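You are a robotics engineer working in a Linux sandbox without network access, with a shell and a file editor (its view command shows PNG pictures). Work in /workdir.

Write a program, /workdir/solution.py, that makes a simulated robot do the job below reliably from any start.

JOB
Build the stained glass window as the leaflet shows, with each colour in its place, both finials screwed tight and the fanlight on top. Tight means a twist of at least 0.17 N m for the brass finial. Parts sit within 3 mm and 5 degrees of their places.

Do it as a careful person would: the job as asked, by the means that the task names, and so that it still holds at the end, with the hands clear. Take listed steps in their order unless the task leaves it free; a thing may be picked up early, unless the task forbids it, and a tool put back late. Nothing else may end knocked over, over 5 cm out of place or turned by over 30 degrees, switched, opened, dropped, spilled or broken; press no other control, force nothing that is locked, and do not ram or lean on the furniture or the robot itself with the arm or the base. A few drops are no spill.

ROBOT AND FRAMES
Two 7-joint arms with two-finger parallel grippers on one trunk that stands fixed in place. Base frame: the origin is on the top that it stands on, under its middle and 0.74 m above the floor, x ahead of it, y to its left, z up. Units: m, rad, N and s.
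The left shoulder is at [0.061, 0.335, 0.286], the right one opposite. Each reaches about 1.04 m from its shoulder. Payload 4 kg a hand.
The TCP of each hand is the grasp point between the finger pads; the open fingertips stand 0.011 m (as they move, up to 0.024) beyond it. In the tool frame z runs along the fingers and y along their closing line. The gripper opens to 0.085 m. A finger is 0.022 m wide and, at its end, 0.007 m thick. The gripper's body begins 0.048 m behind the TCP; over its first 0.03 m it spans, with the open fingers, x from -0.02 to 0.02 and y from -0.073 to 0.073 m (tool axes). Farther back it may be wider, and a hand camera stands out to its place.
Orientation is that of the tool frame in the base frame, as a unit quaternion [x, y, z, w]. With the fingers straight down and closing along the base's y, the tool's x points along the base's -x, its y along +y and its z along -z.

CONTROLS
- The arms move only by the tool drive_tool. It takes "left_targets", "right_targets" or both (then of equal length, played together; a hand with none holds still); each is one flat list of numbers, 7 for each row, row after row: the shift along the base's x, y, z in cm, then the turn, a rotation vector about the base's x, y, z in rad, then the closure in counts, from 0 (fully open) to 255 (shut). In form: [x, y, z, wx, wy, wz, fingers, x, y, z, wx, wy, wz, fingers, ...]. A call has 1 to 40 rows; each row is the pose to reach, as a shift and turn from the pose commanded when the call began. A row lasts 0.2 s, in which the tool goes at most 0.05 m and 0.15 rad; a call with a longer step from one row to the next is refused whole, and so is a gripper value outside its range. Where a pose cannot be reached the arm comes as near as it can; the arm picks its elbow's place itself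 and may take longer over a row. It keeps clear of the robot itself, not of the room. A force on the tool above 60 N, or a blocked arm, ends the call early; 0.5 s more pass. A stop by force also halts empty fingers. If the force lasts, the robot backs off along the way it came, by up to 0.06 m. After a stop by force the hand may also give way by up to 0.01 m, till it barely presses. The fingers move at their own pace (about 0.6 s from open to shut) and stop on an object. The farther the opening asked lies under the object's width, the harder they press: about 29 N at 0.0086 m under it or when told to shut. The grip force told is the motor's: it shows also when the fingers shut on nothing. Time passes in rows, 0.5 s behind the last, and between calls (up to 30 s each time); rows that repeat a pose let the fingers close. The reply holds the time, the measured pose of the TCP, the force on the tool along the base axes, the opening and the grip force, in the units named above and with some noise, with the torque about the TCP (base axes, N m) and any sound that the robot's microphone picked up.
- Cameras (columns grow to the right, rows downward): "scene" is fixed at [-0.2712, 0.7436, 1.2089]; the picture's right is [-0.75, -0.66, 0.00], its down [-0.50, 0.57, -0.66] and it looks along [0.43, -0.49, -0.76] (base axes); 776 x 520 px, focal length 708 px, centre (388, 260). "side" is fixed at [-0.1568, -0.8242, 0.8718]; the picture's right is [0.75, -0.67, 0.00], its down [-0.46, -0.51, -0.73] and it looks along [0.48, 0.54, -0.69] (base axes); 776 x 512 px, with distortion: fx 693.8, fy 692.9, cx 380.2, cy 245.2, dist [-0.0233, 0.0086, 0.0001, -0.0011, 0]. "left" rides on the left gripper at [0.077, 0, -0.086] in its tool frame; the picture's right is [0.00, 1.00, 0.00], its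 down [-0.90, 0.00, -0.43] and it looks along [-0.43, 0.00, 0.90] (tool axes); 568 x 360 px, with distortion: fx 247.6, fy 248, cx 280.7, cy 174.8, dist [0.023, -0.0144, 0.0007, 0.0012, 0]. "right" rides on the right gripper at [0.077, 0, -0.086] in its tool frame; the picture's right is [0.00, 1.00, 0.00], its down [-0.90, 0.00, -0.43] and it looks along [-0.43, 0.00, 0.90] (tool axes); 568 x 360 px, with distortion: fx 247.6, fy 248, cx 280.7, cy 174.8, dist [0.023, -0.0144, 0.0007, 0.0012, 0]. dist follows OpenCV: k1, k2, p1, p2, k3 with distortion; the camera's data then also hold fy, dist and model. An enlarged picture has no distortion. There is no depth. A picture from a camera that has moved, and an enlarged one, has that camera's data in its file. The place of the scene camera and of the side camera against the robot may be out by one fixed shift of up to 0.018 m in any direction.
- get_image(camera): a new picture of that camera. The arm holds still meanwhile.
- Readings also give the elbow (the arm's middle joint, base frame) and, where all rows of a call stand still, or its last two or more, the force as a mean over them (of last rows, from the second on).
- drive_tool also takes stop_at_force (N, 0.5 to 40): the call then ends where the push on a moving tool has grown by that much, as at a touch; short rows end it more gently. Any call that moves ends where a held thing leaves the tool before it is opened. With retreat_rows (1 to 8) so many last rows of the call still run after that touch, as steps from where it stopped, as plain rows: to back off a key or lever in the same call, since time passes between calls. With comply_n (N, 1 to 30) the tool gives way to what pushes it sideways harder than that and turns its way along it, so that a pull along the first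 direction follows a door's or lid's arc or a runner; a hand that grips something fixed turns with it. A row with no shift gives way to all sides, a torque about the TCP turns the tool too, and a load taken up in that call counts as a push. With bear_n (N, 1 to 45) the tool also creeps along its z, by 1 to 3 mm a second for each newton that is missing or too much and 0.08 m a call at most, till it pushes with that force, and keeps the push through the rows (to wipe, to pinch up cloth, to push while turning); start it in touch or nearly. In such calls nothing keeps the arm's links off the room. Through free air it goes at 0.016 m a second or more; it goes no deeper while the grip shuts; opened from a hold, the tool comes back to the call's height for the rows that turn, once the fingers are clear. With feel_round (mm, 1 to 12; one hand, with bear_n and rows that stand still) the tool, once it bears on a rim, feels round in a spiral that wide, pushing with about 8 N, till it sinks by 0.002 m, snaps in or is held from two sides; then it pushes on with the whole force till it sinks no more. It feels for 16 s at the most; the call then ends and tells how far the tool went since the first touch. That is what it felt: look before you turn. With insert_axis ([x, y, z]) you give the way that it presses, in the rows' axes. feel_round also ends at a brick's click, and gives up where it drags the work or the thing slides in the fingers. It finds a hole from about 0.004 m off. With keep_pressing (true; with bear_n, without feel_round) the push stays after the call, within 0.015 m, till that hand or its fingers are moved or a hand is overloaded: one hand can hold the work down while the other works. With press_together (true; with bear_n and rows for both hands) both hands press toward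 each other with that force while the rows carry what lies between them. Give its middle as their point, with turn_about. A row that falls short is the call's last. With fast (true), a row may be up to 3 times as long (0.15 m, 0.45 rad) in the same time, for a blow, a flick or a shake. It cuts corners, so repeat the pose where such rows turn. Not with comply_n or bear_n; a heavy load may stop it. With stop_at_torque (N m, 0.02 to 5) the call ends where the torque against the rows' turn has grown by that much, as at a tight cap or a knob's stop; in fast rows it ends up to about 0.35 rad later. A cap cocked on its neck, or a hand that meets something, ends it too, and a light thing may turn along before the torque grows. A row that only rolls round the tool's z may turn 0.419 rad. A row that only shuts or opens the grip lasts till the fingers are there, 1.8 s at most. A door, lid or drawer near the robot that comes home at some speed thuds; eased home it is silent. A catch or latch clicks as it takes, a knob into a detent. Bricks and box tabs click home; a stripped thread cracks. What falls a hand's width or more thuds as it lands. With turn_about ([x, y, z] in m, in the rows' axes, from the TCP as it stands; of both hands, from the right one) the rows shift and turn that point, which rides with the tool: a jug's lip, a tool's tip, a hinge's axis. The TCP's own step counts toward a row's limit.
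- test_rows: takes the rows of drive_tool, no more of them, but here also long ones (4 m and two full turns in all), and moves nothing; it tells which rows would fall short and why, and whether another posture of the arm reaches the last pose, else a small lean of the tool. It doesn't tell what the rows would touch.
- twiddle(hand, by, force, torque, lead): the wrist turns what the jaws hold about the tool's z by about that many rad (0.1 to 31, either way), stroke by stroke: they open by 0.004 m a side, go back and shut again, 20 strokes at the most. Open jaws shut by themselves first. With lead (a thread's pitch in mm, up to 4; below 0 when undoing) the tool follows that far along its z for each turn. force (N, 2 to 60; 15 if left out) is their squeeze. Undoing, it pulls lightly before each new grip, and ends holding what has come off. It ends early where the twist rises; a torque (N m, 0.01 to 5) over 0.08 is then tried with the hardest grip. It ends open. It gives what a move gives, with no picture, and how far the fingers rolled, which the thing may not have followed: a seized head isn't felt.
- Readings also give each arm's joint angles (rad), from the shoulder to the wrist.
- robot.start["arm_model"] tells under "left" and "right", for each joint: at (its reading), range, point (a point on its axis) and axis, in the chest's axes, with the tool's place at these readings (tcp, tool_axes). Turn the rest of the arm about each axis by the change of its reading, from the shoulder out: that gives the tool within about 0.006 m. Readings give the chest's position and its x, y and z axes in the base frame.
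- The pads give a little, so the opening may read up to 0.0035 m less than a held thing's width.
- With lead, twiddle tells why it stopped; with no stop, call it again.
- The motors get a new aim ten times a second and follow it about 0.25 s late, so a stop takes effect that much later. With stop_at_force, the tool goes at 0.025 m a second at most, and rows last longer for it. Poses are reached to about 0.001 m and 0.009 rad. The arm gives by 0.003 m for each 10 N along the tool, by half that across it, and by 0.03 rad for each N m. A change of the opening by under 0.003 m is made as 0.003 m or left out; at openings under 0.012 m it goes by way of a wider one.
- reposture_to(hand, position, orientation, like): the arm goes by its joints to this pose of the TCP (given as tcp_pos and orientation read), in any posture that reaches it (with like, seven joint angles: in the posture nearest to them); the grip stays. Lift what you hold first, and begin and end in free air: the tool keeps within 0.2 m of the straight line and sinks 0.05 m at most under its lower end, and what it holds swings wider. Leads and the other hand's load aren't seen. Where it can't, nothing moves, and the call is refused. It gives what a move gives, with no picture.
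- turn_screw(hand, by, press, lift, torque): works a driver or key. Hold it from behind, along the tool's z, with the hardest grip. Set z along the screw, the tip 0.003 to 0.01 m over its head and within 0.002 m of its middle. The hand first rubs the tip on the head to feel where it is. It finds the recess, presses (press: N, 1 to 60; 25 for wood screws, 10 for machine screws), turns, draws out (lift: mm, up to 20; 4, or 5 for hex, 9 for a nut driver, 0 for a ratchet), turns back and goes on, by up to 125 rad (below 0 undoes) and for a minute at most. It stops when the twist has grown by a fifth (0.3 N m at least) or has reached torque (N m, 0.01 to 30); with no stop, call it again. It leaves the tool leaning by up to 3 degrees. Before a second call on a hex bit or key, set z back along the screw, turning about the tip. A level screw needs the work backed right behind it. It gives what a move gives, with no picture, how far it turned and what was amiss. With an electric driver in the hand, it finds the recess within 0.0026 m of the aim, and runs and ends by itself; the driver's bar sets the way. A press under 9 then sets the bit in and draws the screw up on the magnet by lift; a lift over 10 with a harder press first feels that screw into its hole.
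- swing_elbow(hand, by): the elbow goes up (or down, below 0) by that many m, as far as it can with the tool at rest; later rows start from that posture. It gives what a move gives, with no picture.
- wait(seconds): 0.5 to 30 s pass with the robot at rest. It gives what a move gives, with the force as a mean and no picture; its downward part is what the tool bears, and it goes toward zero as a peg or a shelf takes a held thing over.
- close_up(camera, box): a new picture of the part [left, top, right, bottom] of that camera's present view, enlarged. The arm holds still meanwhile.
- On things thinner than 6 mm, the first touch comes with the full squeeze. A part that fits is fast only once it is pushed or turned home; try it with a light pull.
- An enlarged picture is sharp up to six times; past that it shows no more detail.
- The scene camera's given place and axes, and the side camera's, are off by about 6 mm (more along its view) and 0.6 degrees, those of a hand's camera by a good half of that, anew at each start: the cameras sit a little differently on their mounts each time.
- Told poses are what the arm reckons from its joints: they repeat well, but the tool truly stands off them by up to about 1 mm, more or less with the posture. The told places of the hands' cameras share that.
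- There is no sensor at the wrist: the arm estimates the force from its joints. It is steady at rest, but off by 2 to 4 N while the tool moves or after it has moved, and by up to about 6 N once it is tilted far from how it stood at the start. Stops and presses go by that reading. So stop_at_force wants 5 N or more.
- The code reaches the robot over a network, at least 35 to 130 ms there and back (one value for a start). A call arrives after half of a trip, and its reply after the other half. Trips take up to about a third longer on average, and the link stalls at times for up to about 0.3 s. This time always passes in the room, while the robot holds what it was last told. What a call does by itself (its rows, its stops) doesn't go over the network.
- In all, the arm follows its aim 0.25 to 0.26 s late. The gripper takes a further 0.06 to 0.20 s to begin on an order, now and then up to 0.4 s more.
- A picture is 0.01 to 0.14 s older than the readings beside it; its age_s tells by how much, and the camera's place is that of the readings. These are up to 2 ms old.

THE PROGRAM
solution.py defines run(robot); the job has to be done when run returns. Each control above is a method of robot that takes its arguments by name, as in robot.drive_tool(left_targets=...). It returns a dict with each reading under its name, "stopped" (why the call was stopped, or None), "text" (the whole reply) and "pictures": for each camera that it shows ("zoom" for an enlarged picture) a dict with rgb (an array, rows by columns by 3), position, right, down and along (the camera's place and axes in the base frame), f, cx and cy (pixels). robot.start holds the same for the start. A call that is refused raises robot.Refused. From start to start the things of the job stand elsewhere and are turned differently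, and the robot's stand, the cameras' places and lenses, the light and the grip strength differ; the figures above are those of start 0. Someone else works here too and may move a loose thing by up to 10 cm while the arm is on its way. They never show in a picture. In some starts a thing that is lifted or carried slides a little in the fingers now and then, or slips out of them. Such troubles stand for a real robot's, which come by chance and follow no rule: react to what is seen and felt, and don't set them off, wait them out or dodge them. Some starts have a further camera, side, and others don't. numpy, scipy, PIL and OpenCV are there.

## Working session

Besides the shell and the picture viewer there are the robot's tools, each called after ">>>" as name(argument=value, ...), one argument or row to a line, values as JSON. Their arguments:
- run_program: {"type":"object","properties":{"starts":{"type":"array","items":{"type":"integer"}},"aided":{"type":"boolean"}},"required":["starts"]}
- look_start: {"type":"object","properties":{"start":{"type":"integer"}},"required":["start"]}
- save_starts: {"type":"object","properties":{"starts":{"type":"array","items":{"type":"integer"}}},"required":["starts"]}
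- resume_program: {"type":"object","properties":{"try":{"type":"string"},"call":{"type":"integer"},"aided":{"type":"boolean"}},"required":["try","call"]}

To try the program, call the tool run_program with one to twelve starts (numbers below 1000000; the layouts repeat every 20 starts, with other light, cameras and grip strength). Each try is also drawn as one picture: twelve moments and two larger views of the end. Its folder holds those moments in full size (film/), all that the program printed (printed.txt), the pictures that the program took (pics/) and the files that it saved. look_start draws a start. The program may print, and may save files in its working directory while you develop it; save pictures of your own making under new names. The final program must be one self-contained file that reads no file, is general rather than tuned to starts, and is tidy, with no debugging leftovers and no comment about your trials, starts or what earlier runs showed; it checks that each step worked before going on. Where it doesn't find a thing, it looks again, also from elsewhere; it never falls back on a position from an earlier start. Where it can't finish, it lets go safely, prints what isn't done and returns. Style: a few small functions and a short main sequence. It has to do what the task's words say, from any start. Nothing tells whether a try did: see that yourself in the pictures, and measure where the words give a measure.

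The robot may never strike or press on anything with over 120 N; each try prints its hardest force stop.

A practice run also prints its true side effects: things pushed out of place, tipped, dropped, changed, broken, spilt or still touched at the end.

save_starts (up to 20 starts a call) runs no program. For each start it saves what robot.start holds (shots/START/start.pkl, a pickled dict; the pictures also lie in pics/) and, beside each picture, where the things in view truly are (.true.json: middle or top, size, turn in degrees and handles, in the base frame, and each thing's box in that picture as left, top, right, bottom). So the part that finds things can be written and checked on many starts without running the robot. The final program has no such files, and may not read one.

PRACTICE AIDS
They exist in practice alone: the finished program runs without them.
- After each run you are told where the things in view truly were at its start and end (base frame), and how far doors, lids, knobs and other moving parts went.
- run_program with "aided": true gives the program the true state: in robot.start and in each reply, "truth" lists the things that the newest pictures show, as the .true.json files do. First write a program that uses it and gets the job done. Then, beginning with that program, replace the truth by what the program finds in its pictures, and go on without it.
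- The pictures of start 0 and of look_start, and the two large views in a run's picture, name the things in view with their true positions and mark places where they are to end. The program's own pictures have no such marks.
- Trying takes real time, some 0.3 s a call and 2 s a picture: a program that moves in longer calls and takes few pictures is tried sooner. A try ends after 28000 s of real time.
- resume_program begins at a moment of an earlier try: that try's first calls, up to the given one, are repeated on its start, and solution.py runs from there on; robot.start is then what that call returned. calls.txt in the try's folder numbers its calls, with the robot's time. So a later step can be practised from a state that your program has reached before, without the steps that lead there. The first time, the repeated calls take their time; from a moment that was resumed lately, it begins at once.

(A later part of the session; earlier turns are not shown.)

```bash
cd /workdir && ls && cat mk && wc -l src/*.py
```

```text
__pycache__
ba.py
dev.py
exp
geo.py
m1.py
m2.py
mk
mont.py
old
pics
pr
py
runs
see.py
shots
sm
solution.py
src
start0
tmp
vlog.py
#!/bin/bash
# mk 'MODES dict'
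cd /workdir; (cat src/*.py exp/hooks.py exp/mix.py; echo "MODES = ${1:-dict()}") > solution.py; python3 -m py_compile solution.py
  121 src/1_geometry.py
  184 src/2_vision.py
  232 src/3_search.py
  158 src/4_arm.py
  161 src/5_bench.py
  156 src/6_plan.py
  267 src/7_act.py
 1279 total
```

```bash
cd /workdir && cat src/1_geometry.py src/2_vision.py
```

```text
"""Builds the stained glass window of the leaflet.

Lengths are in mm, poses are 4 x 4 matrices in the base frame. A part's own axes are those it has in
the window: x across the window, y along it, z up, with the origin under its middle.
"""
import contextlib
import functools
import itertools
from collections import Counter, namedtuple

import cv2
import numpy as np
from numpy.linalg import inv, norm
from scipy.spatial import ConvexHull
from scipy.spatial.transform import Rotation


# ---------------------------------------------------------------- poses and shapes

def pose_of(position, rotation):
    pose = np.eye(4)
    pose[:3, :3], pose[:3, 3] = rotation.as_matrix(), position
    return pose


def shift(x=0.0, y=0.0, z=0.0):
    return pose_of((x, y, z), Rotation.identity())


def turn(x=0.0, y=0.0, z=0.0):
    return pose_of((0, 0, 0), Rotation.from_rotvec((x, y, z), degrees=True))


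def motion(six):
    """The pose for a shift in mm followed by a rotation vector in degrees."""
    return shift(*six[:3]) @ turn(*six[3:])


def carry(pose, points):
    return np.asarray(points, float) @ pose[:3, :3].T + pose[:3, 3]


def gap(start, end):
    """The shift (mm) and the turn (rad) from one pose to another, in base axes."""
    return end[:3, 3] - start[:3, 3], Rotation.from_matrix(end[:3, :3] @ start[:3, :3].T).as_rotvec()


def between(start, end, step, twist):
    """Poses on the straight way from start to end, at most step mm and twist rad apart."""
    way, spin = gap(start, end)
    count = int(max(norm(way) / step, norm(spin) / twist)) + 1
    first = Rotation.from_matrix(start[:3, :3])
    return [pose_of(start[:3, 3] + way * k, Rotation.from_rotvec(spin * k) * first)
            for k in np.arange(1, count + 1) / count]


def turned(pose, rotation):
    """A pose turned on the spot by a rotation in base axes."""
    return pose_of(pose[:3, 3], rotation * Rotation.from_matrix(pose[:3, :3]))


def angle(a, b):
    return np.degrees(np.arccos(np.clip(np.dot(a, b) / norm(a) / norm(b), -1, 1)))


def box(xs, ys, zs):
    """Corners of a box; a single number stands for plus and minus that much."""
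    return np.array(list(itertools.product(*[(-s, s) if np.isscalar(s) else s for s in (xs, ys, zs)])), float)


def lathe(*rings, y=0.0, sides=12):
    """Corners of an upright round solid, from (radius, height) pairs."""
    turns = np.arange(sides) * 2 * np.pi / sides
    return np.array([(r * np.cos(a), y + r * np.sin(a), z) for r, z in rings for a in turns])


class Shape:
    """A union of convex solids, with points sampled along their edges."""

    def __init__(self, *solids, spacing=2.5):
        self.solids, self.corners, self.planes, samples = solids, np.vstack(solids), [], []
        self.middle = (self.corners.min(0) + self.corners.max(0)) / 2
        self.radius = norm(self.corners - self.middle, axis=1).max()
        for solid in solids:
            hull = ConvexHull(solid)
            normals = hull.equations[:, :3]
            self.planes.append(np.unique(hull.equations.round(4), axis=0))
            for i, j in ((i, j) for i, near in enumerate(hull.neighbors) for j in near if i < j):
                if normals[i] @ normals[j] < 0.9999:
                    a, b = solid[np.intersect1d(hull.simplices[i], hull.simplices[j])]
                    count = int(norm(b - a) / spacing) + 2
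                    samples += [(a + (b - a) * (k + 0.5) / count, (b - a) / norm(b - a), normals[i], normals[j])
                                for k in range(count)]
        self.edges, self.tangents, self.left_faces, self.right_faces = np.array(samples).transpose(1, 0, 2)

    def distance(self, points):
        """About how far points lie outside the shape (below 0: inside)."""
        return np.min([(points @ planes[:, :3].T + planes[:, 3]).max(1) for planes in self.planes], axis=0)


PITCH = 60.5       # from bar to bar
POST_Y = 125.0     # from the frame's middle to a stud
SILL_TOP, POST_TOP, RAIL_TOP = 30.0, 180.0, 194.0
FOOT = 14.0        # the straight part under the fanlight's arc
ARC = [(x, 75 * np.cos(a), FOOT + 75 * np.sin(a)) for x in (-3.1, 3.1) for a in np.linspace(0, np.pi, 25)]
SHAPES = {
    "frame": Shape(np.vstack([box(19.5, 146, (23, 25.5)), box(9, 135, (14, SILL_TOP))]),
                   *[box(9, (113 * s, 135 * s), (SILL_TOP, POST_TOP)) for s in (-1, 1)],
                   *[lathe((3, POST_TOP), (3, 204.5), y=POST_Y * s) for s in (-1, 1)]),
    "bar": Shape(np.vstack([box(6, 2, (0,)), box(8.8, 4.8, (6, 23))]), box(9, 8.8, (23, 173.8)),
                 lathe((2.5, 173.8), (2.5, 181), (0.6, 186.5), sides=8)),
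    "pane": Shape(box(3.1, 24.8, (0.3, 49.7))),
    "lying pane": Shape(box(25, 25, (8, 14))),
    "rail": Shape(box(12, 140, (0, 14)), box(9.5, 81.5, (14, 24))),
    "slot": Shape(box(3.6, 76, (23.5, 24))),
    "finial": Shape(lathe((9, 0), (9, 3), (6, 7)), lathe((6, 7), (12.3, 12.5), (12.3, 23.5), (0.8, 39.3))),
    "fanlight": Shape(np.vstack([box(3.1, 75, (0,)), ARC])),
    "slab": Shape(box(50, 165, (0, 24)), spacing=8),
    "leaflet": Shape(np.vstack([box((0, 170), 212, (0,)), box((150, 155), 212, (265,))]), spacing=8),
    "drawings": Shape(*[carry(turn(y=30), box(4, *spans)) for spans in (((68, 138), (28, 75)), ((-180, -19), (38, 59)))]),
}


# ---------------------------------------------------------------- pictures

class Part:
    """A thing with a pose, told from whatever bears it: the table (None), the frame or a hand."""

    def __init__(self, kind, local, bearer=None, colour=None, shape=None):
        self.kind, self.local, self.bearer, self.colour = kind, local, bearer, colour
        self.shape, self.home = shape or SHAPES[kind], None

    def __str__(self):
        return f"{self.colour} {self.kind}" if self.colour else self.kind

    @property
    def pose(self):
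        return self.local if self.bearer is None else self.bearer.pose @ self.local

    @property
    def middle(self):
        return carry(self.pose, self.shape.middle)

    @property
    def bottom(self):
        return carry(self.pose, self.shape.corners)[:, 2].min()

    def put(self, pose, bearer):
        self.bearer, self.local = bearer, pose if bearer is None else inv(bearer.pose) @ pose

    def solids(self):
        return [carry(self.pose, solid) for solid in self.shape.solids]


def separation(one, other):
    """About how far two things are apart, up to 40 mm."""
    if norm(one.middle - other.middle) > one.shape.radius + other.shape.radius + 40:
        return 40.0
    least = 40.0
    for a, b in ((one, other), (other, one)):
        points = carry(inv(b.pose) @ a.pose, a.shape.edges)
        points = points[((points > b.shape.corners.min(0) - 40) & (points < b.shape.corners.max(0) + 40)).all(1)]
        least = b.shape.distance(points).min(initial=least)
    return least


class View:
    """A picture from a hand's camera, free of distortion, with the fingers masked out."""

    def __init__(self, picture, arm):
        self.arm, self.hand = arm, arm.pose
        axes = np.array([picture[key] for key in ("right", "down", "along")]).T
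        self.told = pose_of(1000 * np.array(picture["position"]), Rotation.from_matrix(axes))
        self.lens = np.array([[picture["f"], 0, picture["cx"] - 0.5],
                              [0, picture.get("fy", picture["f"]), picture["cy"] - 0.5], [0, 0, 1]])
        rgb = cv2.undistort(np.float32(picture["rgb"]), self.lens, np.array(picture.get("dist", [0.0] * 5)))
        rgb = cv2.GaussianBlur(rgb, (0, 0), 0.7)
        self.rgb = np.uint8(rgb + 0.5)
        # Shade leaves this tint as it is. It is the same for table and trays, higher for wood and lower for brass.
        self.tint = np.log(rgb + 4) @ np.float32([1, -2, 1])
        self.masked = self.draw([carry(arm.pose, solid) for solid in fingers(arm.width, 3)])
        self.masked[:3], self.masked[-3:], self.masked[:, :3], self.masked[:, -3:] = 1, 1, 1, 1

    @property
    def pose(self):
        return self.told @ self.arm.camera_error

    def project(self, points):
        """The pixels and depths of points."""
        inside = carry(inv(self.pose), points)
        depth = np.maximum(inside[:, 2], 3.0)
        return inside[:, :2] / depth[:, None] * self.lens.diagonal()[:2] + self.lens[:2, 2], depth

    def draw(self, solids):
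        """A mask of the pixels that convex solids cover."""
        mask = np.zeros(self.tint.shape, np.uint8)
        for solid in solids:
            pixels, depth = self.project(solid)
            if depth.max() > 20:
                outline = cv2.convexHull(np.clip(pixels, -8000, 8000).astype(np.float32))
                cv2.fillConvexPoly(mask, np.round(outline * 4).astype(np.int32), 1, shift=2)
        return mask

    def shows(self, points):
        return sample(self.masked, self.project(points)[0]) == 0

    def hidden(self, part, others):
        """A mask of where the fingers or other parts keep a part's outline from showing."""
        return self.masked | self.draw([solid for other in others if other is not part for solid in other.solids()])


def sample(image, pixels):
    """An image's values at pixels; beyond its border the border's own."""
    index = np.clip(np.rint(pixels), 0, np.array(image.shape[1::-1]) - 1).astype(int)
    return image[index[..., 1], index[..., 0]]


def outline(view, part, covered):
    """Where the part should stand out against a bright ground: points, their pixels and outward normals."""
    shape, pose = part.shape, part.pose
    rays = shape.edges - carry(inv(pose), view.pose[:3, 3])
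    rim = (rays * shape.left_faces).sum(1) * (rays * shape.right_faces).sum(1) < 0
    if part.bearer is None and part.kind in ("bar", "pane", "fanlight") and pose[2, 2] > 0.9:
        rim &= shape.edges[:, 2] > 14      # the foot is hidden in its holder
    points = carry(pose, shape.edges[rim])
    pixels, depth = view.project(points)
    along = view.project(carry(pose, (shape.edges + shape.tangents)[rim]))[0] - pixels
    outward = view.project(carry(pose, (shape.edges + shape.left_faces + shape.right_faces)[rim]))[0] - pixels
    normals = along[:, ::-1] * (1, -1) / (norm(along, axis=1, keepdims=True) + 1e-9)
    normals *= np.sign((normals * outward).sum(1, keepdims=True))
    scale = view.lens[0, 0] / depth
    probes = pixels[:, None] + normals[:, None] * np.stack([2 + 0 * scale, 3 + 1.5 * scale], 1)[..., None]
    clear = ~sample(covered, probes).any(1) & (sample(view.masked, pixels) == 0)
    return points[clear], pixels[clear], normals[clear], scale[clear]


def edge_offsets(view, pixels, normals, reach, part):
    """How far along its normal, within reach pixels, each pixel meets the end of a part's wood or brass."""
    steps = np.arange(-np.ceil(reach.max()) - 2.5, np.ceil(reach.max()) + 2.6, 0.5)
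    lines = (pixels[:, None] + normals[:, None] * steps[:, None]).astype(np.float32)
    rgb, tint = (np.float32(cv2.remap(image, lines, None, cv2.INTER_LINEAR, borderMode=cv2.BORDER_REPLICATE))
                 for image in (view.rgb, view.tint))
    change = norm(rgb[:, 5:-1] - rgb[:, 1:-5], axis=2)
    inner, outer = rgb[:, 2:-6], rgb[:, 6:-2]
    contrast = change[:, 1:-1] / (norm(inner + outer, axis=2) + 35)
    shadowed = part.kind != "slot" and not isinstance(part.bearer, Arm)      # only the tint tells a part from its shadow
    tint *= -1 if part.kind == "finial" else shadowed
    fading = np.maximum(tint[:, :-8], tint[:, 2:-6]) - tint[:, 8:]      # a pane's rim is narrow
    likely = np.clip(fading / 0.2 + 0.2 * (outer[..., 2] > inner[..., 2]), 0, 1)
    peaks = (change[:, 1:-1] >= change[:, :-2]) & (change[:, 1:-1] > change[:, 2:])
    merit = peaks * contrast * likely * np.maximum(1 - (steps[4:-4] / (reach[:, None] + 0.5)) ** 2, 0)
    rows, best = np.arange(len(pixels)), merit.argmax(1)
    before, peak, after = (change[rows, best + k] for k in range(3))
    offsets = steps[best + 4] + 0.25 * (after - before) / np.maximum(2 * peak - before - after, 1e-6)
    return np.where(merit.max(1) > 0.03, offsets, np.nan)


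def misfits(view, part, hidden, reach):
    """The outline's misfit in mm, with its points and the directions in space that it is measured in."""
    points, pixels, normals, scale = outline(view, part, hidden | view.draw(part.solids()))
    if not len(points):
        return np.zeros(0), points, points, scale
    offsets = edge_offsets(view, pixels, normals, np.maximum(reach * scale, 2), part)
    inside = carry(inv(view.pose), points)
    directions = np.c_[normals, -(normals * inside[:, :2]).sum(1) / inside[:, 2]] @ view.pose[:3, :3].T
    return offsets / scale, points, directions, scale


def leverage(pose, points, directions):
    """How a small motion about a pose's axes moves points in their directions."""
    turning = np.cross(points - pose[:3, 3], directions) * np.radians(1)
    return np.c_[directions @ pose[:3, :3], turning @ pose[:3, :3]]


def fit(part, views, others, slack, pivot=None, reach=6.0, arm=None):
    """Moves the part until its outline lies on the views' edges; returns the share that does.

    slack is how far it may be off, in mm and degrees, about its pivot. With an arm, the error of that
    arm's camera is fitted as well, such that it stays lined up with the fingertips.
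    """
    about, tips = shift(*(part.shape.middle if pivot is None else pivot)), shift(0, 22, 108)
    stiffness = 1 / np.r_[slack, np.array([0.001, 3, 3, 0.4, 0.4, 0.4]) * (1 if arm else 1e-6)] ** 2
    moved, masks = np.zeros(12), [view.hidden(part, others) for view in views]
    for width in reach * np.array([1, 1, 0.7, 0.5, 0.35, 0.25, 0.2]):
        matrix, wanted = np.diag(stiffness), -stiffness * moved
        for view, hidden in zip(views, masks):
            offsets, points, directions, scale = misfits(view, part, hidden, width)
            rows = np.c_[leverage(part.pose @ about, points, directions), -leverage(view.pose @ tips, points, directions)]
            noise = 0.3 + 0.7 / scale
            weights = np.nan_to_num(1 / (1 + (offsets / np.maximum(width / 2, 0.5 / scale)) ** 2) ** 2 / noise ** 2)
            matrix += rows.T @ (rows * weights[:, None])
            wanted += rows.T @ (weights * np.nan_to_num(offsets))
        change = np.linalg.solve(matrix, wanted)
        moved += change
        part.local = part.local @ about @ motion(change[:6]) @ inv(about)
        if arm:
            arm.camera_error = arm.camera_error @ tips @ motion(change[6:]) @ inv(tips)
    return agreement(part, views, masks)


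def agreement(part, views, masks):
    """The share of the part's outline that lies on an edge in the views."""
    found = [misfits(view, part, hidden, 1.5) for view, hidden in zip(views, masks)]
    close = np.concatenate([np.abs(offsets) < 0.5 + 0.7 / scale for offsets, _, _, scale in found])
    return close.sum() / (len(close) + 5)
```

```bash
cd /workdir && cat src/3_search.py src/4_arm.py
```

```text
# ---------------------------------------------------------------- finding parts

CELL, GRID_LOW, GRID_SIZE = 4.0, np.array([70.0, -640.0, -2.0]), np.array([168, 300, 58])
LYING = {"bar": [turn(x=90), turn(y=90)], "pane": [turn(y=90)], "fanlight": [turn(y=90)],
         "rail": [turn(y=90)], "finial": [turn(x=90)]}
# Hues are the logarithms of red over green and of green over blue, less those of the table top.
HUES = {"red": (0.95, -0.1), "yellow": (0.15, 0.45), "green": (-0.45, 0.3), "blue": (0.05, -0.9),
        "wood": (0.35, 0.0), "holder": (-0.27, -0.28), "shade": (0.03, 0.04)}


def colours(view):
    """Per pixel, against the table top: by how much it is darker, and its hue."""
    spots = np.mgrid[150:560:15, -540:440:15, 0:1].reshape(3, -1).T
    spots = view.project(spots[view.shows(spots)])[0]
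    logs = np.log(view.rgb + np.float32(4))
    hues = logs[..., :2] - logs[..., 1:]
    return np.percentile(sample(logs[..., 2], spots), 60) - logs[..., 2], hues - np.percentile(sample(hues, spots), 80, axis=0)


def tones(view):
    """Per pixel: whether it is as dark as a part, whether it is brass, and how much it counts."""
    darkness, hues = colours(view)
    dark = np.clip((darkness - 0.5) / 0.25, 0, 1)
    shadow = dark * ((norm(hues - HUES["holder"], axis=2) < 0.25) | (norm(hues - HUES["shade"], axis=2) < 0.11))
    dark = cv2.dilate(dark - shadow, np.ones((3, 3)))
    brass = np.clip(np.minimum(hues[..., 1] - 0.1, hues[..., 1] - hues[..., 0]) / 0.14, 0, 1)
    return np.uint8(np.dstack([dark, brass, np.maximum(1 - 0.6 * shadow, dark)]) * 255) * (1 - view.masked[..., None])


def level_of(view, image, level):
    """An image of a view, laid on one level of the grid."""
    cells = shift(*GRID_LOW) @ [[0, CELL, 0], [CELL, 0, 0], [0, 0, CELL * level], [0, 0, 1]]
    return np.float32(cv2.warpPerspective(image, view.lens @ inv(view.pose)[:3] @ cells, tuple(GRID_SIZE[1::-1]),
                                          flags=cv2.INTER_LINEAR | cv2.WARP_INVERSE_MAP))


def filling(votes):
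    """From summed tones, how surely cells are filled by something dark, and by brass."""
    dark, brass, counted = np.moveaxis(votes, -1, 0) / 255
    return np.exp(0.5 * (dark - counted)) * np.clip(dark / 3, 0, 1) ** 2, (brass / np.maximum(counted, 3)) ** 2


class Space:
    """Cells over the table, each with how well several views agree that a part fills it."""

    def __init__(self, views):
        self.views, self.random = views, np.random.default_rng(0)
        images = [tones(view) for view in views]
        ground = sum(level_of(view, image, 0.5) for view, image in zip(views, images))
        bright = ground[..., 0] < 0.4 * ground[..., 2]
        xs, ys = (np.flatnonzero(bright.mean(1 - k) > 0.3)[[0, -1]] * CELL + GRID_LOW[k] for k in (0, 1))
        self.table = box(xs, ys, (0,))
        images = [image * view.draw([self.table])[..., None] for view, image in zip(views, images)]
        levels = (sum(level_of(view, image, level) for view, image in zip(views, images)) for level in range(GRID_SIZE[2]))
        self.cells = np.argwhere(np.dstack([np.maximum(*filling(votes)) > 0.1 for votes in levels])[1:-1, 1:-1, 1:-1]) + 1
        self.points = self.cells * CELL + GRID_LOW
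        self.pixels = [np.int16(np.rint(view.project(self.points)[0].clip(-9, 9999))) for view in views]
        self.votes = np.array([sample(image, pixels) for image, pixels in zip(images, self.pixels)])

    def explain(self, part):
        """Takes back the votes of the pixels that a known part accounts for."""
        for view, votes, pixels in zip(self.views, self.votes, self.pixels):
            votes[sample(cv2.dilate(view.draw(part.solids()), np.ones((5, 5))), pixels) > 0] = 0

    def candidates(self, kind, count):
        """Parts of a kind at the different places where they fill the cells best."""
        field = np.zeros(GRID_SIZE, np.float32)
        field[tuple(self.cells.T)] = filling(self.votes.sum(0, dtype=np.float32))[kind == "finial"]
        for _ in range(count):
            if (field > 0.3).any():
                part = Part(kind, self.search(kind, field))
                field[tuple(self.cells[part.shape.distance(carry(inv(part.pose), self.points)) < 4].T)] = 0
                yield part

    def search(self, kind, field):
        """The pose in which a part that lies low enough to rest on something fills a field best."""
        shape, random, loose, count = SHAPES[kind], self.random, kind in LYING, 8000
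        points = random.uniform(shape.corners.min(0) - 10, shape.corners.max(0) + 10, (count, 3))
        distance = shape.distance(points)
        body, shell = points[distance < -1][:80] - shape.middle, points[(distance > 5) & (distance < 10)][:80] - shape.middle
        rests = Rotation.from_matrix([pose[:3, :3] for pose in [np.eye(4)] + LYING.get(kind, [])])
        turns = Rotation.from_rotvec(random.normal(0, 0.6, (count, 3)) * (random.random((count, 1)) < 0.3 * loose)) \
            * Rotation.from_euler("z", random.uniform(0, 2 * np.pi, count)) * rests[random.integers(len(rests), size=count)]
        middles = random.choice(np.argwhere(field > 0.3), count) * CELL + GRID_LOW - turns.apply(random.choice(body, count))
        for spread in (12, 9, 6, 4, 3, 2, 1.5, 1, 0):
            if not loose:
                middles[:, 2] = shape.middle[2]
            spots = np.float32(np.r_[body, shell] / CELL) @ np.float32(turns.inv().as_matrix())
            spots += (middles - GRID_LOW)[:, None] / CELL + 0.5
            index = np.int16(spots).clip(0, np.int16(GRID_SIZE - 1))
            filled = field[index[..., 0], index[..., 1], index[..., 2]]
            scores = filled[:, :len(body)].mean(1) - 0.8 * filled[:, len(body):].mean(1)
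            scores -= np.clip((index[:, :len(body), 2].min(1) * CELL - 42) / 100, 0, 0.3)
            best = np.repeat(np.argsort(-scores)[:15 + int(12 * spread)], 12)
            noise = random.normal(0, spread / 2, (len(best), 6)) * (np.arange(len(best)) % 12 > 0)[:, None]
            middles = middles[best] + noise[:, :3]
            turns = Rotation.from_rotvec(noise[:, 3:] * (loose, loose, 1) / shape.radius) * turns[best]
        return pose_of(middles[0], turns[0]) @ shift(*-shape.middle)


def about_middle(part, turns):
    return [part.pose @ shift(*part.shape.middle) @ change @ shift(*-part.shape.middle) for change in turns]


def twins(part, step=90):
    """The poses in which a part is just as it is now; those of a round one in steps of so many degrees."""
    flips = (0, 90, 180, 270) if part.kind == "pane" else (0,)
    spins = range(0, 360, step if part.kind == "finial" else 180)
    return about_middle(part, [turn(x=flip) @ turn(z=spin) for flip in flips for spin in spins])


def straighten(part):
    """Of its twin poses, gives a part the most upright one that has its x axis level and ahead, above the table."""
    pose = max(twins(part, 5), key=lambda pose: pose[2, 2] - abs(pose[2, 0]) + 0.3 * pose[0, 0] * (pose[2, 2] > 0.7))
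    if part.kind == "fanlight" and part.bearer is None and pose[2, 2] > 0.9:      # it stands on its straight edge
        pose = pose @ shift(z=FOOT) @ turn(x=-np.degrees(np.arctan2(pose[2, 1], pose[2, 2]))) @ shift(z=-FOOT)
    part.put(shift(z=max(-Part(part.kind, pose).bottom, 0)) @ pose, part.bearer)


def guesses(part):
    """Poses of a part that look much alike from afar."""
    if part.kind == "finial":
        lying = [turn(z=yaw) @ turn(x=90) for yaw in range(0, 360, 30)]
        return [part.pose] + [shift(*part.middle) @ pose @ shift(*-part.shape.middle) for pose in [np.eye(4)] + lying]
    if part.kind == "rail":
        level = np.degrees(np.arctan2(part.pose[2, 0], part.pose[2, 2]))
        return about_middle(part, [turn(y=level + roll) for roll in (0, 30, -30, 90, -90)])
    if part.kind == "bar":
        poses = about_middle(part, [turn(x=end) @ turn(z=roll) for end in (0, 180) for roll in (0, 45, 90)])
        return [pose for pose in poses if pose[2, 2] > -0.7]
    return [part.pose @ turn(y=lean) for lean in ((0, 8, -8) if part.kind == "fanlight" else (0,))]


def best_fit(part, poses, views, others, slack, rounds=1, **options):
    """Fits a part from each of several poses and keeps the best outcome; returns how well it agrees."""
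    results = []
    for _ in range(rounds):
        for pose in poses:
            part.put(pose, part.bearer)
            results.append((fit(part, views, others, slack, **options) + min(part.bottom + 2, 0) / 30, part.pose))
        results.sort(key=lambda result: -result[0])
        poses = [pose for _, pose in results[:3]]
    part.put(poses[0], part.bearer)
    return results[0][0]


def slid_along(part, views, others):
    """The pose in which a part agrees best with the views when it is shifted along itself."""
    length, masks = np.eye(3)[np.ptp(part.shape.corners, axis=0).argmax()], [view.hidden(part, others) for view in views]
    slid = [part.pose @ shift(*way * length) for way in np.arange(-0.6, 0.6, 2 / part.shape.radius) * part.shape.radius]
    return max([part.pose] + slid, key=lambda pose: agreement(Part(part.kind, pose), views, masks))


def grooves(pose, views, masks):
    """From -1 to 1, how well the views show dark lines where a bar in this pose has its grooves."""
    dark = []
    for (view, hidden), face in itertools.product(zip(views, masks), (pose, pose @ turn(z=180))):
        left, middle, right = (view.project(carry(face, [(x, 9, z) for z in range(40, 170, 4)]))[0] for x in (-6.3, 0, 6.3))
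        shown = (sample(hidden, middle) == 0) & (norm(left - right, axis=1) > 6) & (carry(inv(face), view.pose[:3, 3])[1] > 9)
        red = view.rgb[..., 0]
        dark += list((sample(red, middle) < 0.88 * np.minimum(sample(red, left), sample(red, right)))[shown])
    return (2 * sum(dark) - len(dark)) / (len(dark) + 20)


def identify(part, views, others):
    """Settles how a loose part lies, from a rough pose; returns how well that agrees with the views."""
    views = [view for view in views if view.shows(carry(part.pose, part.shape.edges)).mean() > 0.3]
    slack, quality = (5, 5, 5, 10, 10, 0.01 if part.kind == "finial" else 10), 0.0
    for _ in range(3 * (len(views) > 1)):
        before = quality
        straighten(part)
        poses = [shift(z=max(-Part(part.kind, pose).bottom, 0)) @ pose for pose in guesses(part)]
        poses += [shift(z=-drop) @ part.pose for drop in (8, 16) if part.bearer]
        quality = best_fit(part, poses, views, others, slack, rounds=1 + (part.kind == "finial"))
        if quality > 0.3:
            best_fit(part, [shift(z=z) @ slid for slid in [slid_along(part, views, others)] for z in (0, 5, -5)], views, others, slack)
            quality = best_fit(part, [slid_along(part, views, others)], views, others, slack, reach=3)
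        if not max(0.3, before + 0.02) < quality < 0.75:
            break
    if part.kind == "bar":
        masks = [view.hidden(part, others) for view in views]
        part.put(max(about_middle(part, (turn(), turn(z=90))), key=lambda pose: grooves(pose, views, masks)), part.bearer)
    straighten(part)
    return quality + 0.15 * (part.kind == "finial")      # the gleam of brass blots out some of its outline


def rests(part, others):
    """Whether a part is low enough to lie on the table or in a holder, or else touches something."""
    return part.bottom < 35 or any(separation(part, other) < 3 for other in others)


def overlap(part, other):
    return (other.shape.distance(carry(inv(other.pose) @ part.pose, part.shape.edges)) < 1).mean() > 0.15


def find_parts(views, known, wanted):
    """Finds so many loose parts of each kind as are wanted, the clearest first."""
    space, found = Space(views), []
    for part in known:
        space.explain(part)
    for needed in (0.7, 0.6, 0.55, 0.5, 0.4):
        for kind in ("bar", "rail", "fanlight", "pane", "finial"):
            missing = wanted[kind] - sum(part.kind == kind for part in found)
            seen = list(space.candidates(kind, missing and missing + 2))
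            if kind == "pane":      # seen from above, a lying one fills a whole block of cells
                seen += [Part(kind, flat.pose @ shift(-25, 0, 11) @ turn(y=90)) for flat in space.candidates("lying pane", min(missing, 2))]
            rated = [(identify(part, views, known + found), part) for part in seen]
            for quality, part in sorted(rated, key=lambda entry: -entry[0]):
                if missing and quality > needed and rests(part, known) and not any(overlap(part, other) for other in known + found):
                    missing -= 1
                    found.append(part)
                    space.explain(part)
    for part in found:
        identify(part, views, known + found)
    return found


def glass_colour(pane, views, others):
    """The colour of a pane, from the views in which its face shows."""
    face = carry(pane.pose, np.mgrid[0:1, -13:14:2, 18:40:2].reshape(3, -1).T)
    votes = np.zeros(len(HUES))
    for view in views:
        eye = view.pose[:3, 3]
        facing = abs(np.cos(np.radians(angle(pane.middle - eye, pane.pose[:3, 0]))))
        if facing > 0.25 and view.shows(face).any():
            nearer = [part for part in others if part.kind in LYING and norm(part.middle - eye) < norm(pane.middle - eye) - 10]
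            pixels = view.project(face)[0]
            hues = sample(colours(view)[1], pixels)[sample(view.hidden(pane, nearer), pixels) == 0]
            votes += facing * np.bincount(norm(hues[:, None] - list(HUES.values()), axis=2).argmin(1), minlength=len(HUES))
    return list(HUES)[votes[:4].argmax()] if votes[:4].max() > 5 else None


# ---------------------------------------------------------------- arms

WRIST = (0, 0, -310)      # in the tool frame


class Mishap(Exception):
    """Something isn't as expected, and the table has to be looked over anew."""


def hand_pose(position, yaw, pitch=0.0):
    """Fingers down, then leaned away from the camera by pitch; at yaw 0 the camera is on the robot's side."""
    return shift(*position) @ turn(z=yaw) @ turn(y=180 - pitch)


def fingertip(width):
    """How far the fingertips stand beyond the TCP at an opening."""
    return 24 - 13 * (width / 85) ** 2


def fingers(width, margin=0.0):
    """The moving solids of a gripper in its tool frame."""
    inner, tip, solids = width / 2, fingertip(width), []
    for side in (-1, 1):
        def cut(z, x, near, far):
            return box(x + margin, (side * (near - margin / 3), side * (far + margin)), (z,))
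        solids += [np.vstack([cut(tip + margin / 3, 11, inner, inner + 7), cut(tip - 40, 11, inner, inner + 15)]),
                   np.vstack([cut(tip - 40, 11, inner, inner + 15), cut(tip - 54, 19.5, inner, inner + 22),
                              cut(-60, 19.5, inner / 3, 55 + inner / 3), cut(-78, 19.5, 0, 65 + inner / 5)])]
    return solids


@functools.cache
def hand_shape(width):
    """A gripper at an opening, with its camera and the wrist behind it."""
    camera = np.vstack([carry(shift(77, 0, -86) @ turn(y=-25.5), box(22, 22, (-26, 3))), box((30, 40), 15, (-135, -120))])
    return Shape(*fingers(width), box(20, 36, (-78, -48)), lathe((39, -78), (39, -140)),
                 lathe((48, -140), (60, -370)), camera, spacing=6)


def hand_at(pose, width):
    return Part("hand", pose, shape=hand_shape(round(width)))


class Arm:
    def __init__(self, robot, name):
        self.robot, self.name, self.side = robot, name, 1 if name == "left" else -1
        self.shoulder = np.array([61.0, 335.0 * self.side, 286.0])
        self.camera_error, self.closure, self.held = np.eye(4), 0, None
        self.read(robot.start)
        self.aim = self.pose

    def read(self, reply):
        position, orientation = (reply[f"{self.name}_{key}"] for key in ("tcp_pos", "orientation"))
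        self.pose = pose_of(1000 * np.array(position), Rotation.from_quat(orientation))
        self.width, self.joints = 1000 * reply[self.name + "_grip_width"], reply[self.name + "_joint angles"]
        self.elbow = 1000 * np.array(reply[self.name + "_elbow"])
        return reply

    def rows(self, poses):
        steps = [gap(self.aim, pose) for pose in poses]
        return {self.name + "_targets": [float(n) for way, spin in steps for n in (*way / 10, *spin, self.closure)]}

    def posture(self, pose):
        """For a pose: how far the wrist is from the shoulder, its bearing, and how far the hand is wound on."""
        wrist = carry(pose, WRIST) - self.shoulder
        bearing = np.degrees(np.arctan2(wrist[1], wrist[0]))
        return norm(wrist), bearing, (np.degrees(np.arctan2(-pose[0, 1], pose[1, 1])) - bearing) % 360

    def may_reach(self, pose):
        """Whether a pose is in reach with the elbow up, and not so far across that the arm must dodge the trunk."""
        distance, bearing, winding = self.posture(pose)
        return 240 < distance < 740 and 5 < winding < 350 and bearing * self.side > -70

    def way(self, start, goal, height, upright=False):
        """Up to a height, across and down, with the hand turning the way round that the wrist allows."""
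        first, last = (shift(z=max(height - pose[2, 3], 0)) @ pose for pose in (start, goal))
        yaw = sum(self.posture(last)[1:]) - sum(self.posture(first)[1:])
        half = Rotation.from_euler("z", yaw / 2, degrees=True)
        way, spin = gap(turned(first, half), turned(last, half.inv()))
        middle = shift(*way / 2) @ turned(first, Rotation.from_rotvec(spin / 2) * half)
        if upright:
            middle = turned(middle, Rotation.align_vectors([(0, 0, -1)], [middle[:3, 2]])[0])
        return [first, *[middle] * int(upright or abs(yaw) > 150), last, goal]

    def reaches(self, *path):
        for stride in (1, 1.5, 2.2, 3.3, 5, 8):
            poses = [pose for a, b in zip((self.aim, *path), path) for pose in between(a, b, 40 * stride, 0.13 * stride)]
            if len(poses) <= 40:
                break
        try:
            return "every row is in reach" in self.robot.test_rows(**self.rows(poses))["text"]
        except self.robot.Refused:
            return False

    def move(self, goal, **options):
        """Goes straight to a pose; tells whether something stopped it on the way."""
        poses = between(self.aim, goal, 40, 0.13)
        reply = self.read(self.robot.drive_tool(**self.rows(poses), **options))
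        short = bool(reply["stopped"] or "out of reach" in reply["text"])
        self.aim = self.pose if short else goal
        if self.held and self.width < 2:
            raise Mishap(f"the {self.held} slipped out of the fingers")
        return short

    def touch(self, goal, force=7):
        """Goes gently toward a pose; tells whether it met something."""
        return self.move(goal, stop_at_force=force)

    def feel(self, goal, within):
        """Like touch, but tries on where it stops early, as one stop alone can be a jolt in the force reading."""
        return self.touch(goal) and (norm(gap(self.pose, goal)[0]) < within or self.touch(goal))

    def follow(self, *path):
        for pose in path:
            way, spin = gap(self.aim, pose)
            if (norm(way) > 0.2 or norm(spin) > 0.002) and self.move(pose) and self.touch(pose, 10):
                raise Mishap(f"the {self.name} arm was held up on its way")

    def open(self, width):
        """Sets the opening; 0 grips."""
        self.closure = max(round(255 - 3 * width), 0)
        self.read(self.robot.drive_tool(**self.rows([self.aim])))

    def twiddle(self, by, torque):
        """Screws in what is between the fingers; returns why it stopped."""
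        reply = self.read(self.robot.twiddle(hand=self.name, by=by, force=15, torque=torque, lead=1.0))
        self.aim = self.pose
        return reply["stopped"] or ""

    def park(self):
        """Rises and stands aside with the elbow up, over the table if laden; tells whether it got there."""
        rest = hand_pose((400, 300 * self.side, 450) if self.held else (300, 620 * self.side, 430), 180)
        for via in (self.aim[:2, 3], (480, 200 * self.side), (480, 420 * self.side)):
            if norm(gap(self.pose, rest)[0]) > 10:
                self.move(shift(*via - self.aim[:2, 3], max(rest[2, 3] - self.aim[2, 3], 0)) @ self.aim)
                with contextlib.suppress(self.robot.Refused):
                    reply = self.read(self.robot.reposture_to(
                        hand=self.name, position=(rest[:3, 3] / 1000).tolist(), like=[-0.6, 0.2, 0.0, 1.25, 0.0, 1.7, 0.8],
                        orientation=Rotation.from_matrix(rest[:3, :3]).as_quat().tolist()))
                    self.aim = self.pose if reply["stopped"] else rest
        return norm(gap(self.pose, rest)[0]) <= 10

    def raise_elbow(self):
        """Brings the elbow back over the line from shoulder to wrist, where the forearm is clear of everything."""
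        normal = np.cross(self.elbow - self.shoulder, carry(self.pose, WRIST) - self.shoulder)
        if abs(normal[2]) > 0.4 * norm(normal):
            with contextlib.suppress(self.robot.Refused):
                self.read(self.robot.swing_elbow(hand=self.name, by=0.3))

    def unwind(self):
        """Starts from a fresh posture where the upper arm's joints have drifted round."""
        if abs(self.joints[0]) > 2 or abs(self.joints[2]) > 1.5:
            self.park()

    def look(self):
        return View(self.robot.get_image(camera=self.name)["pictures"][self.name], self)
```

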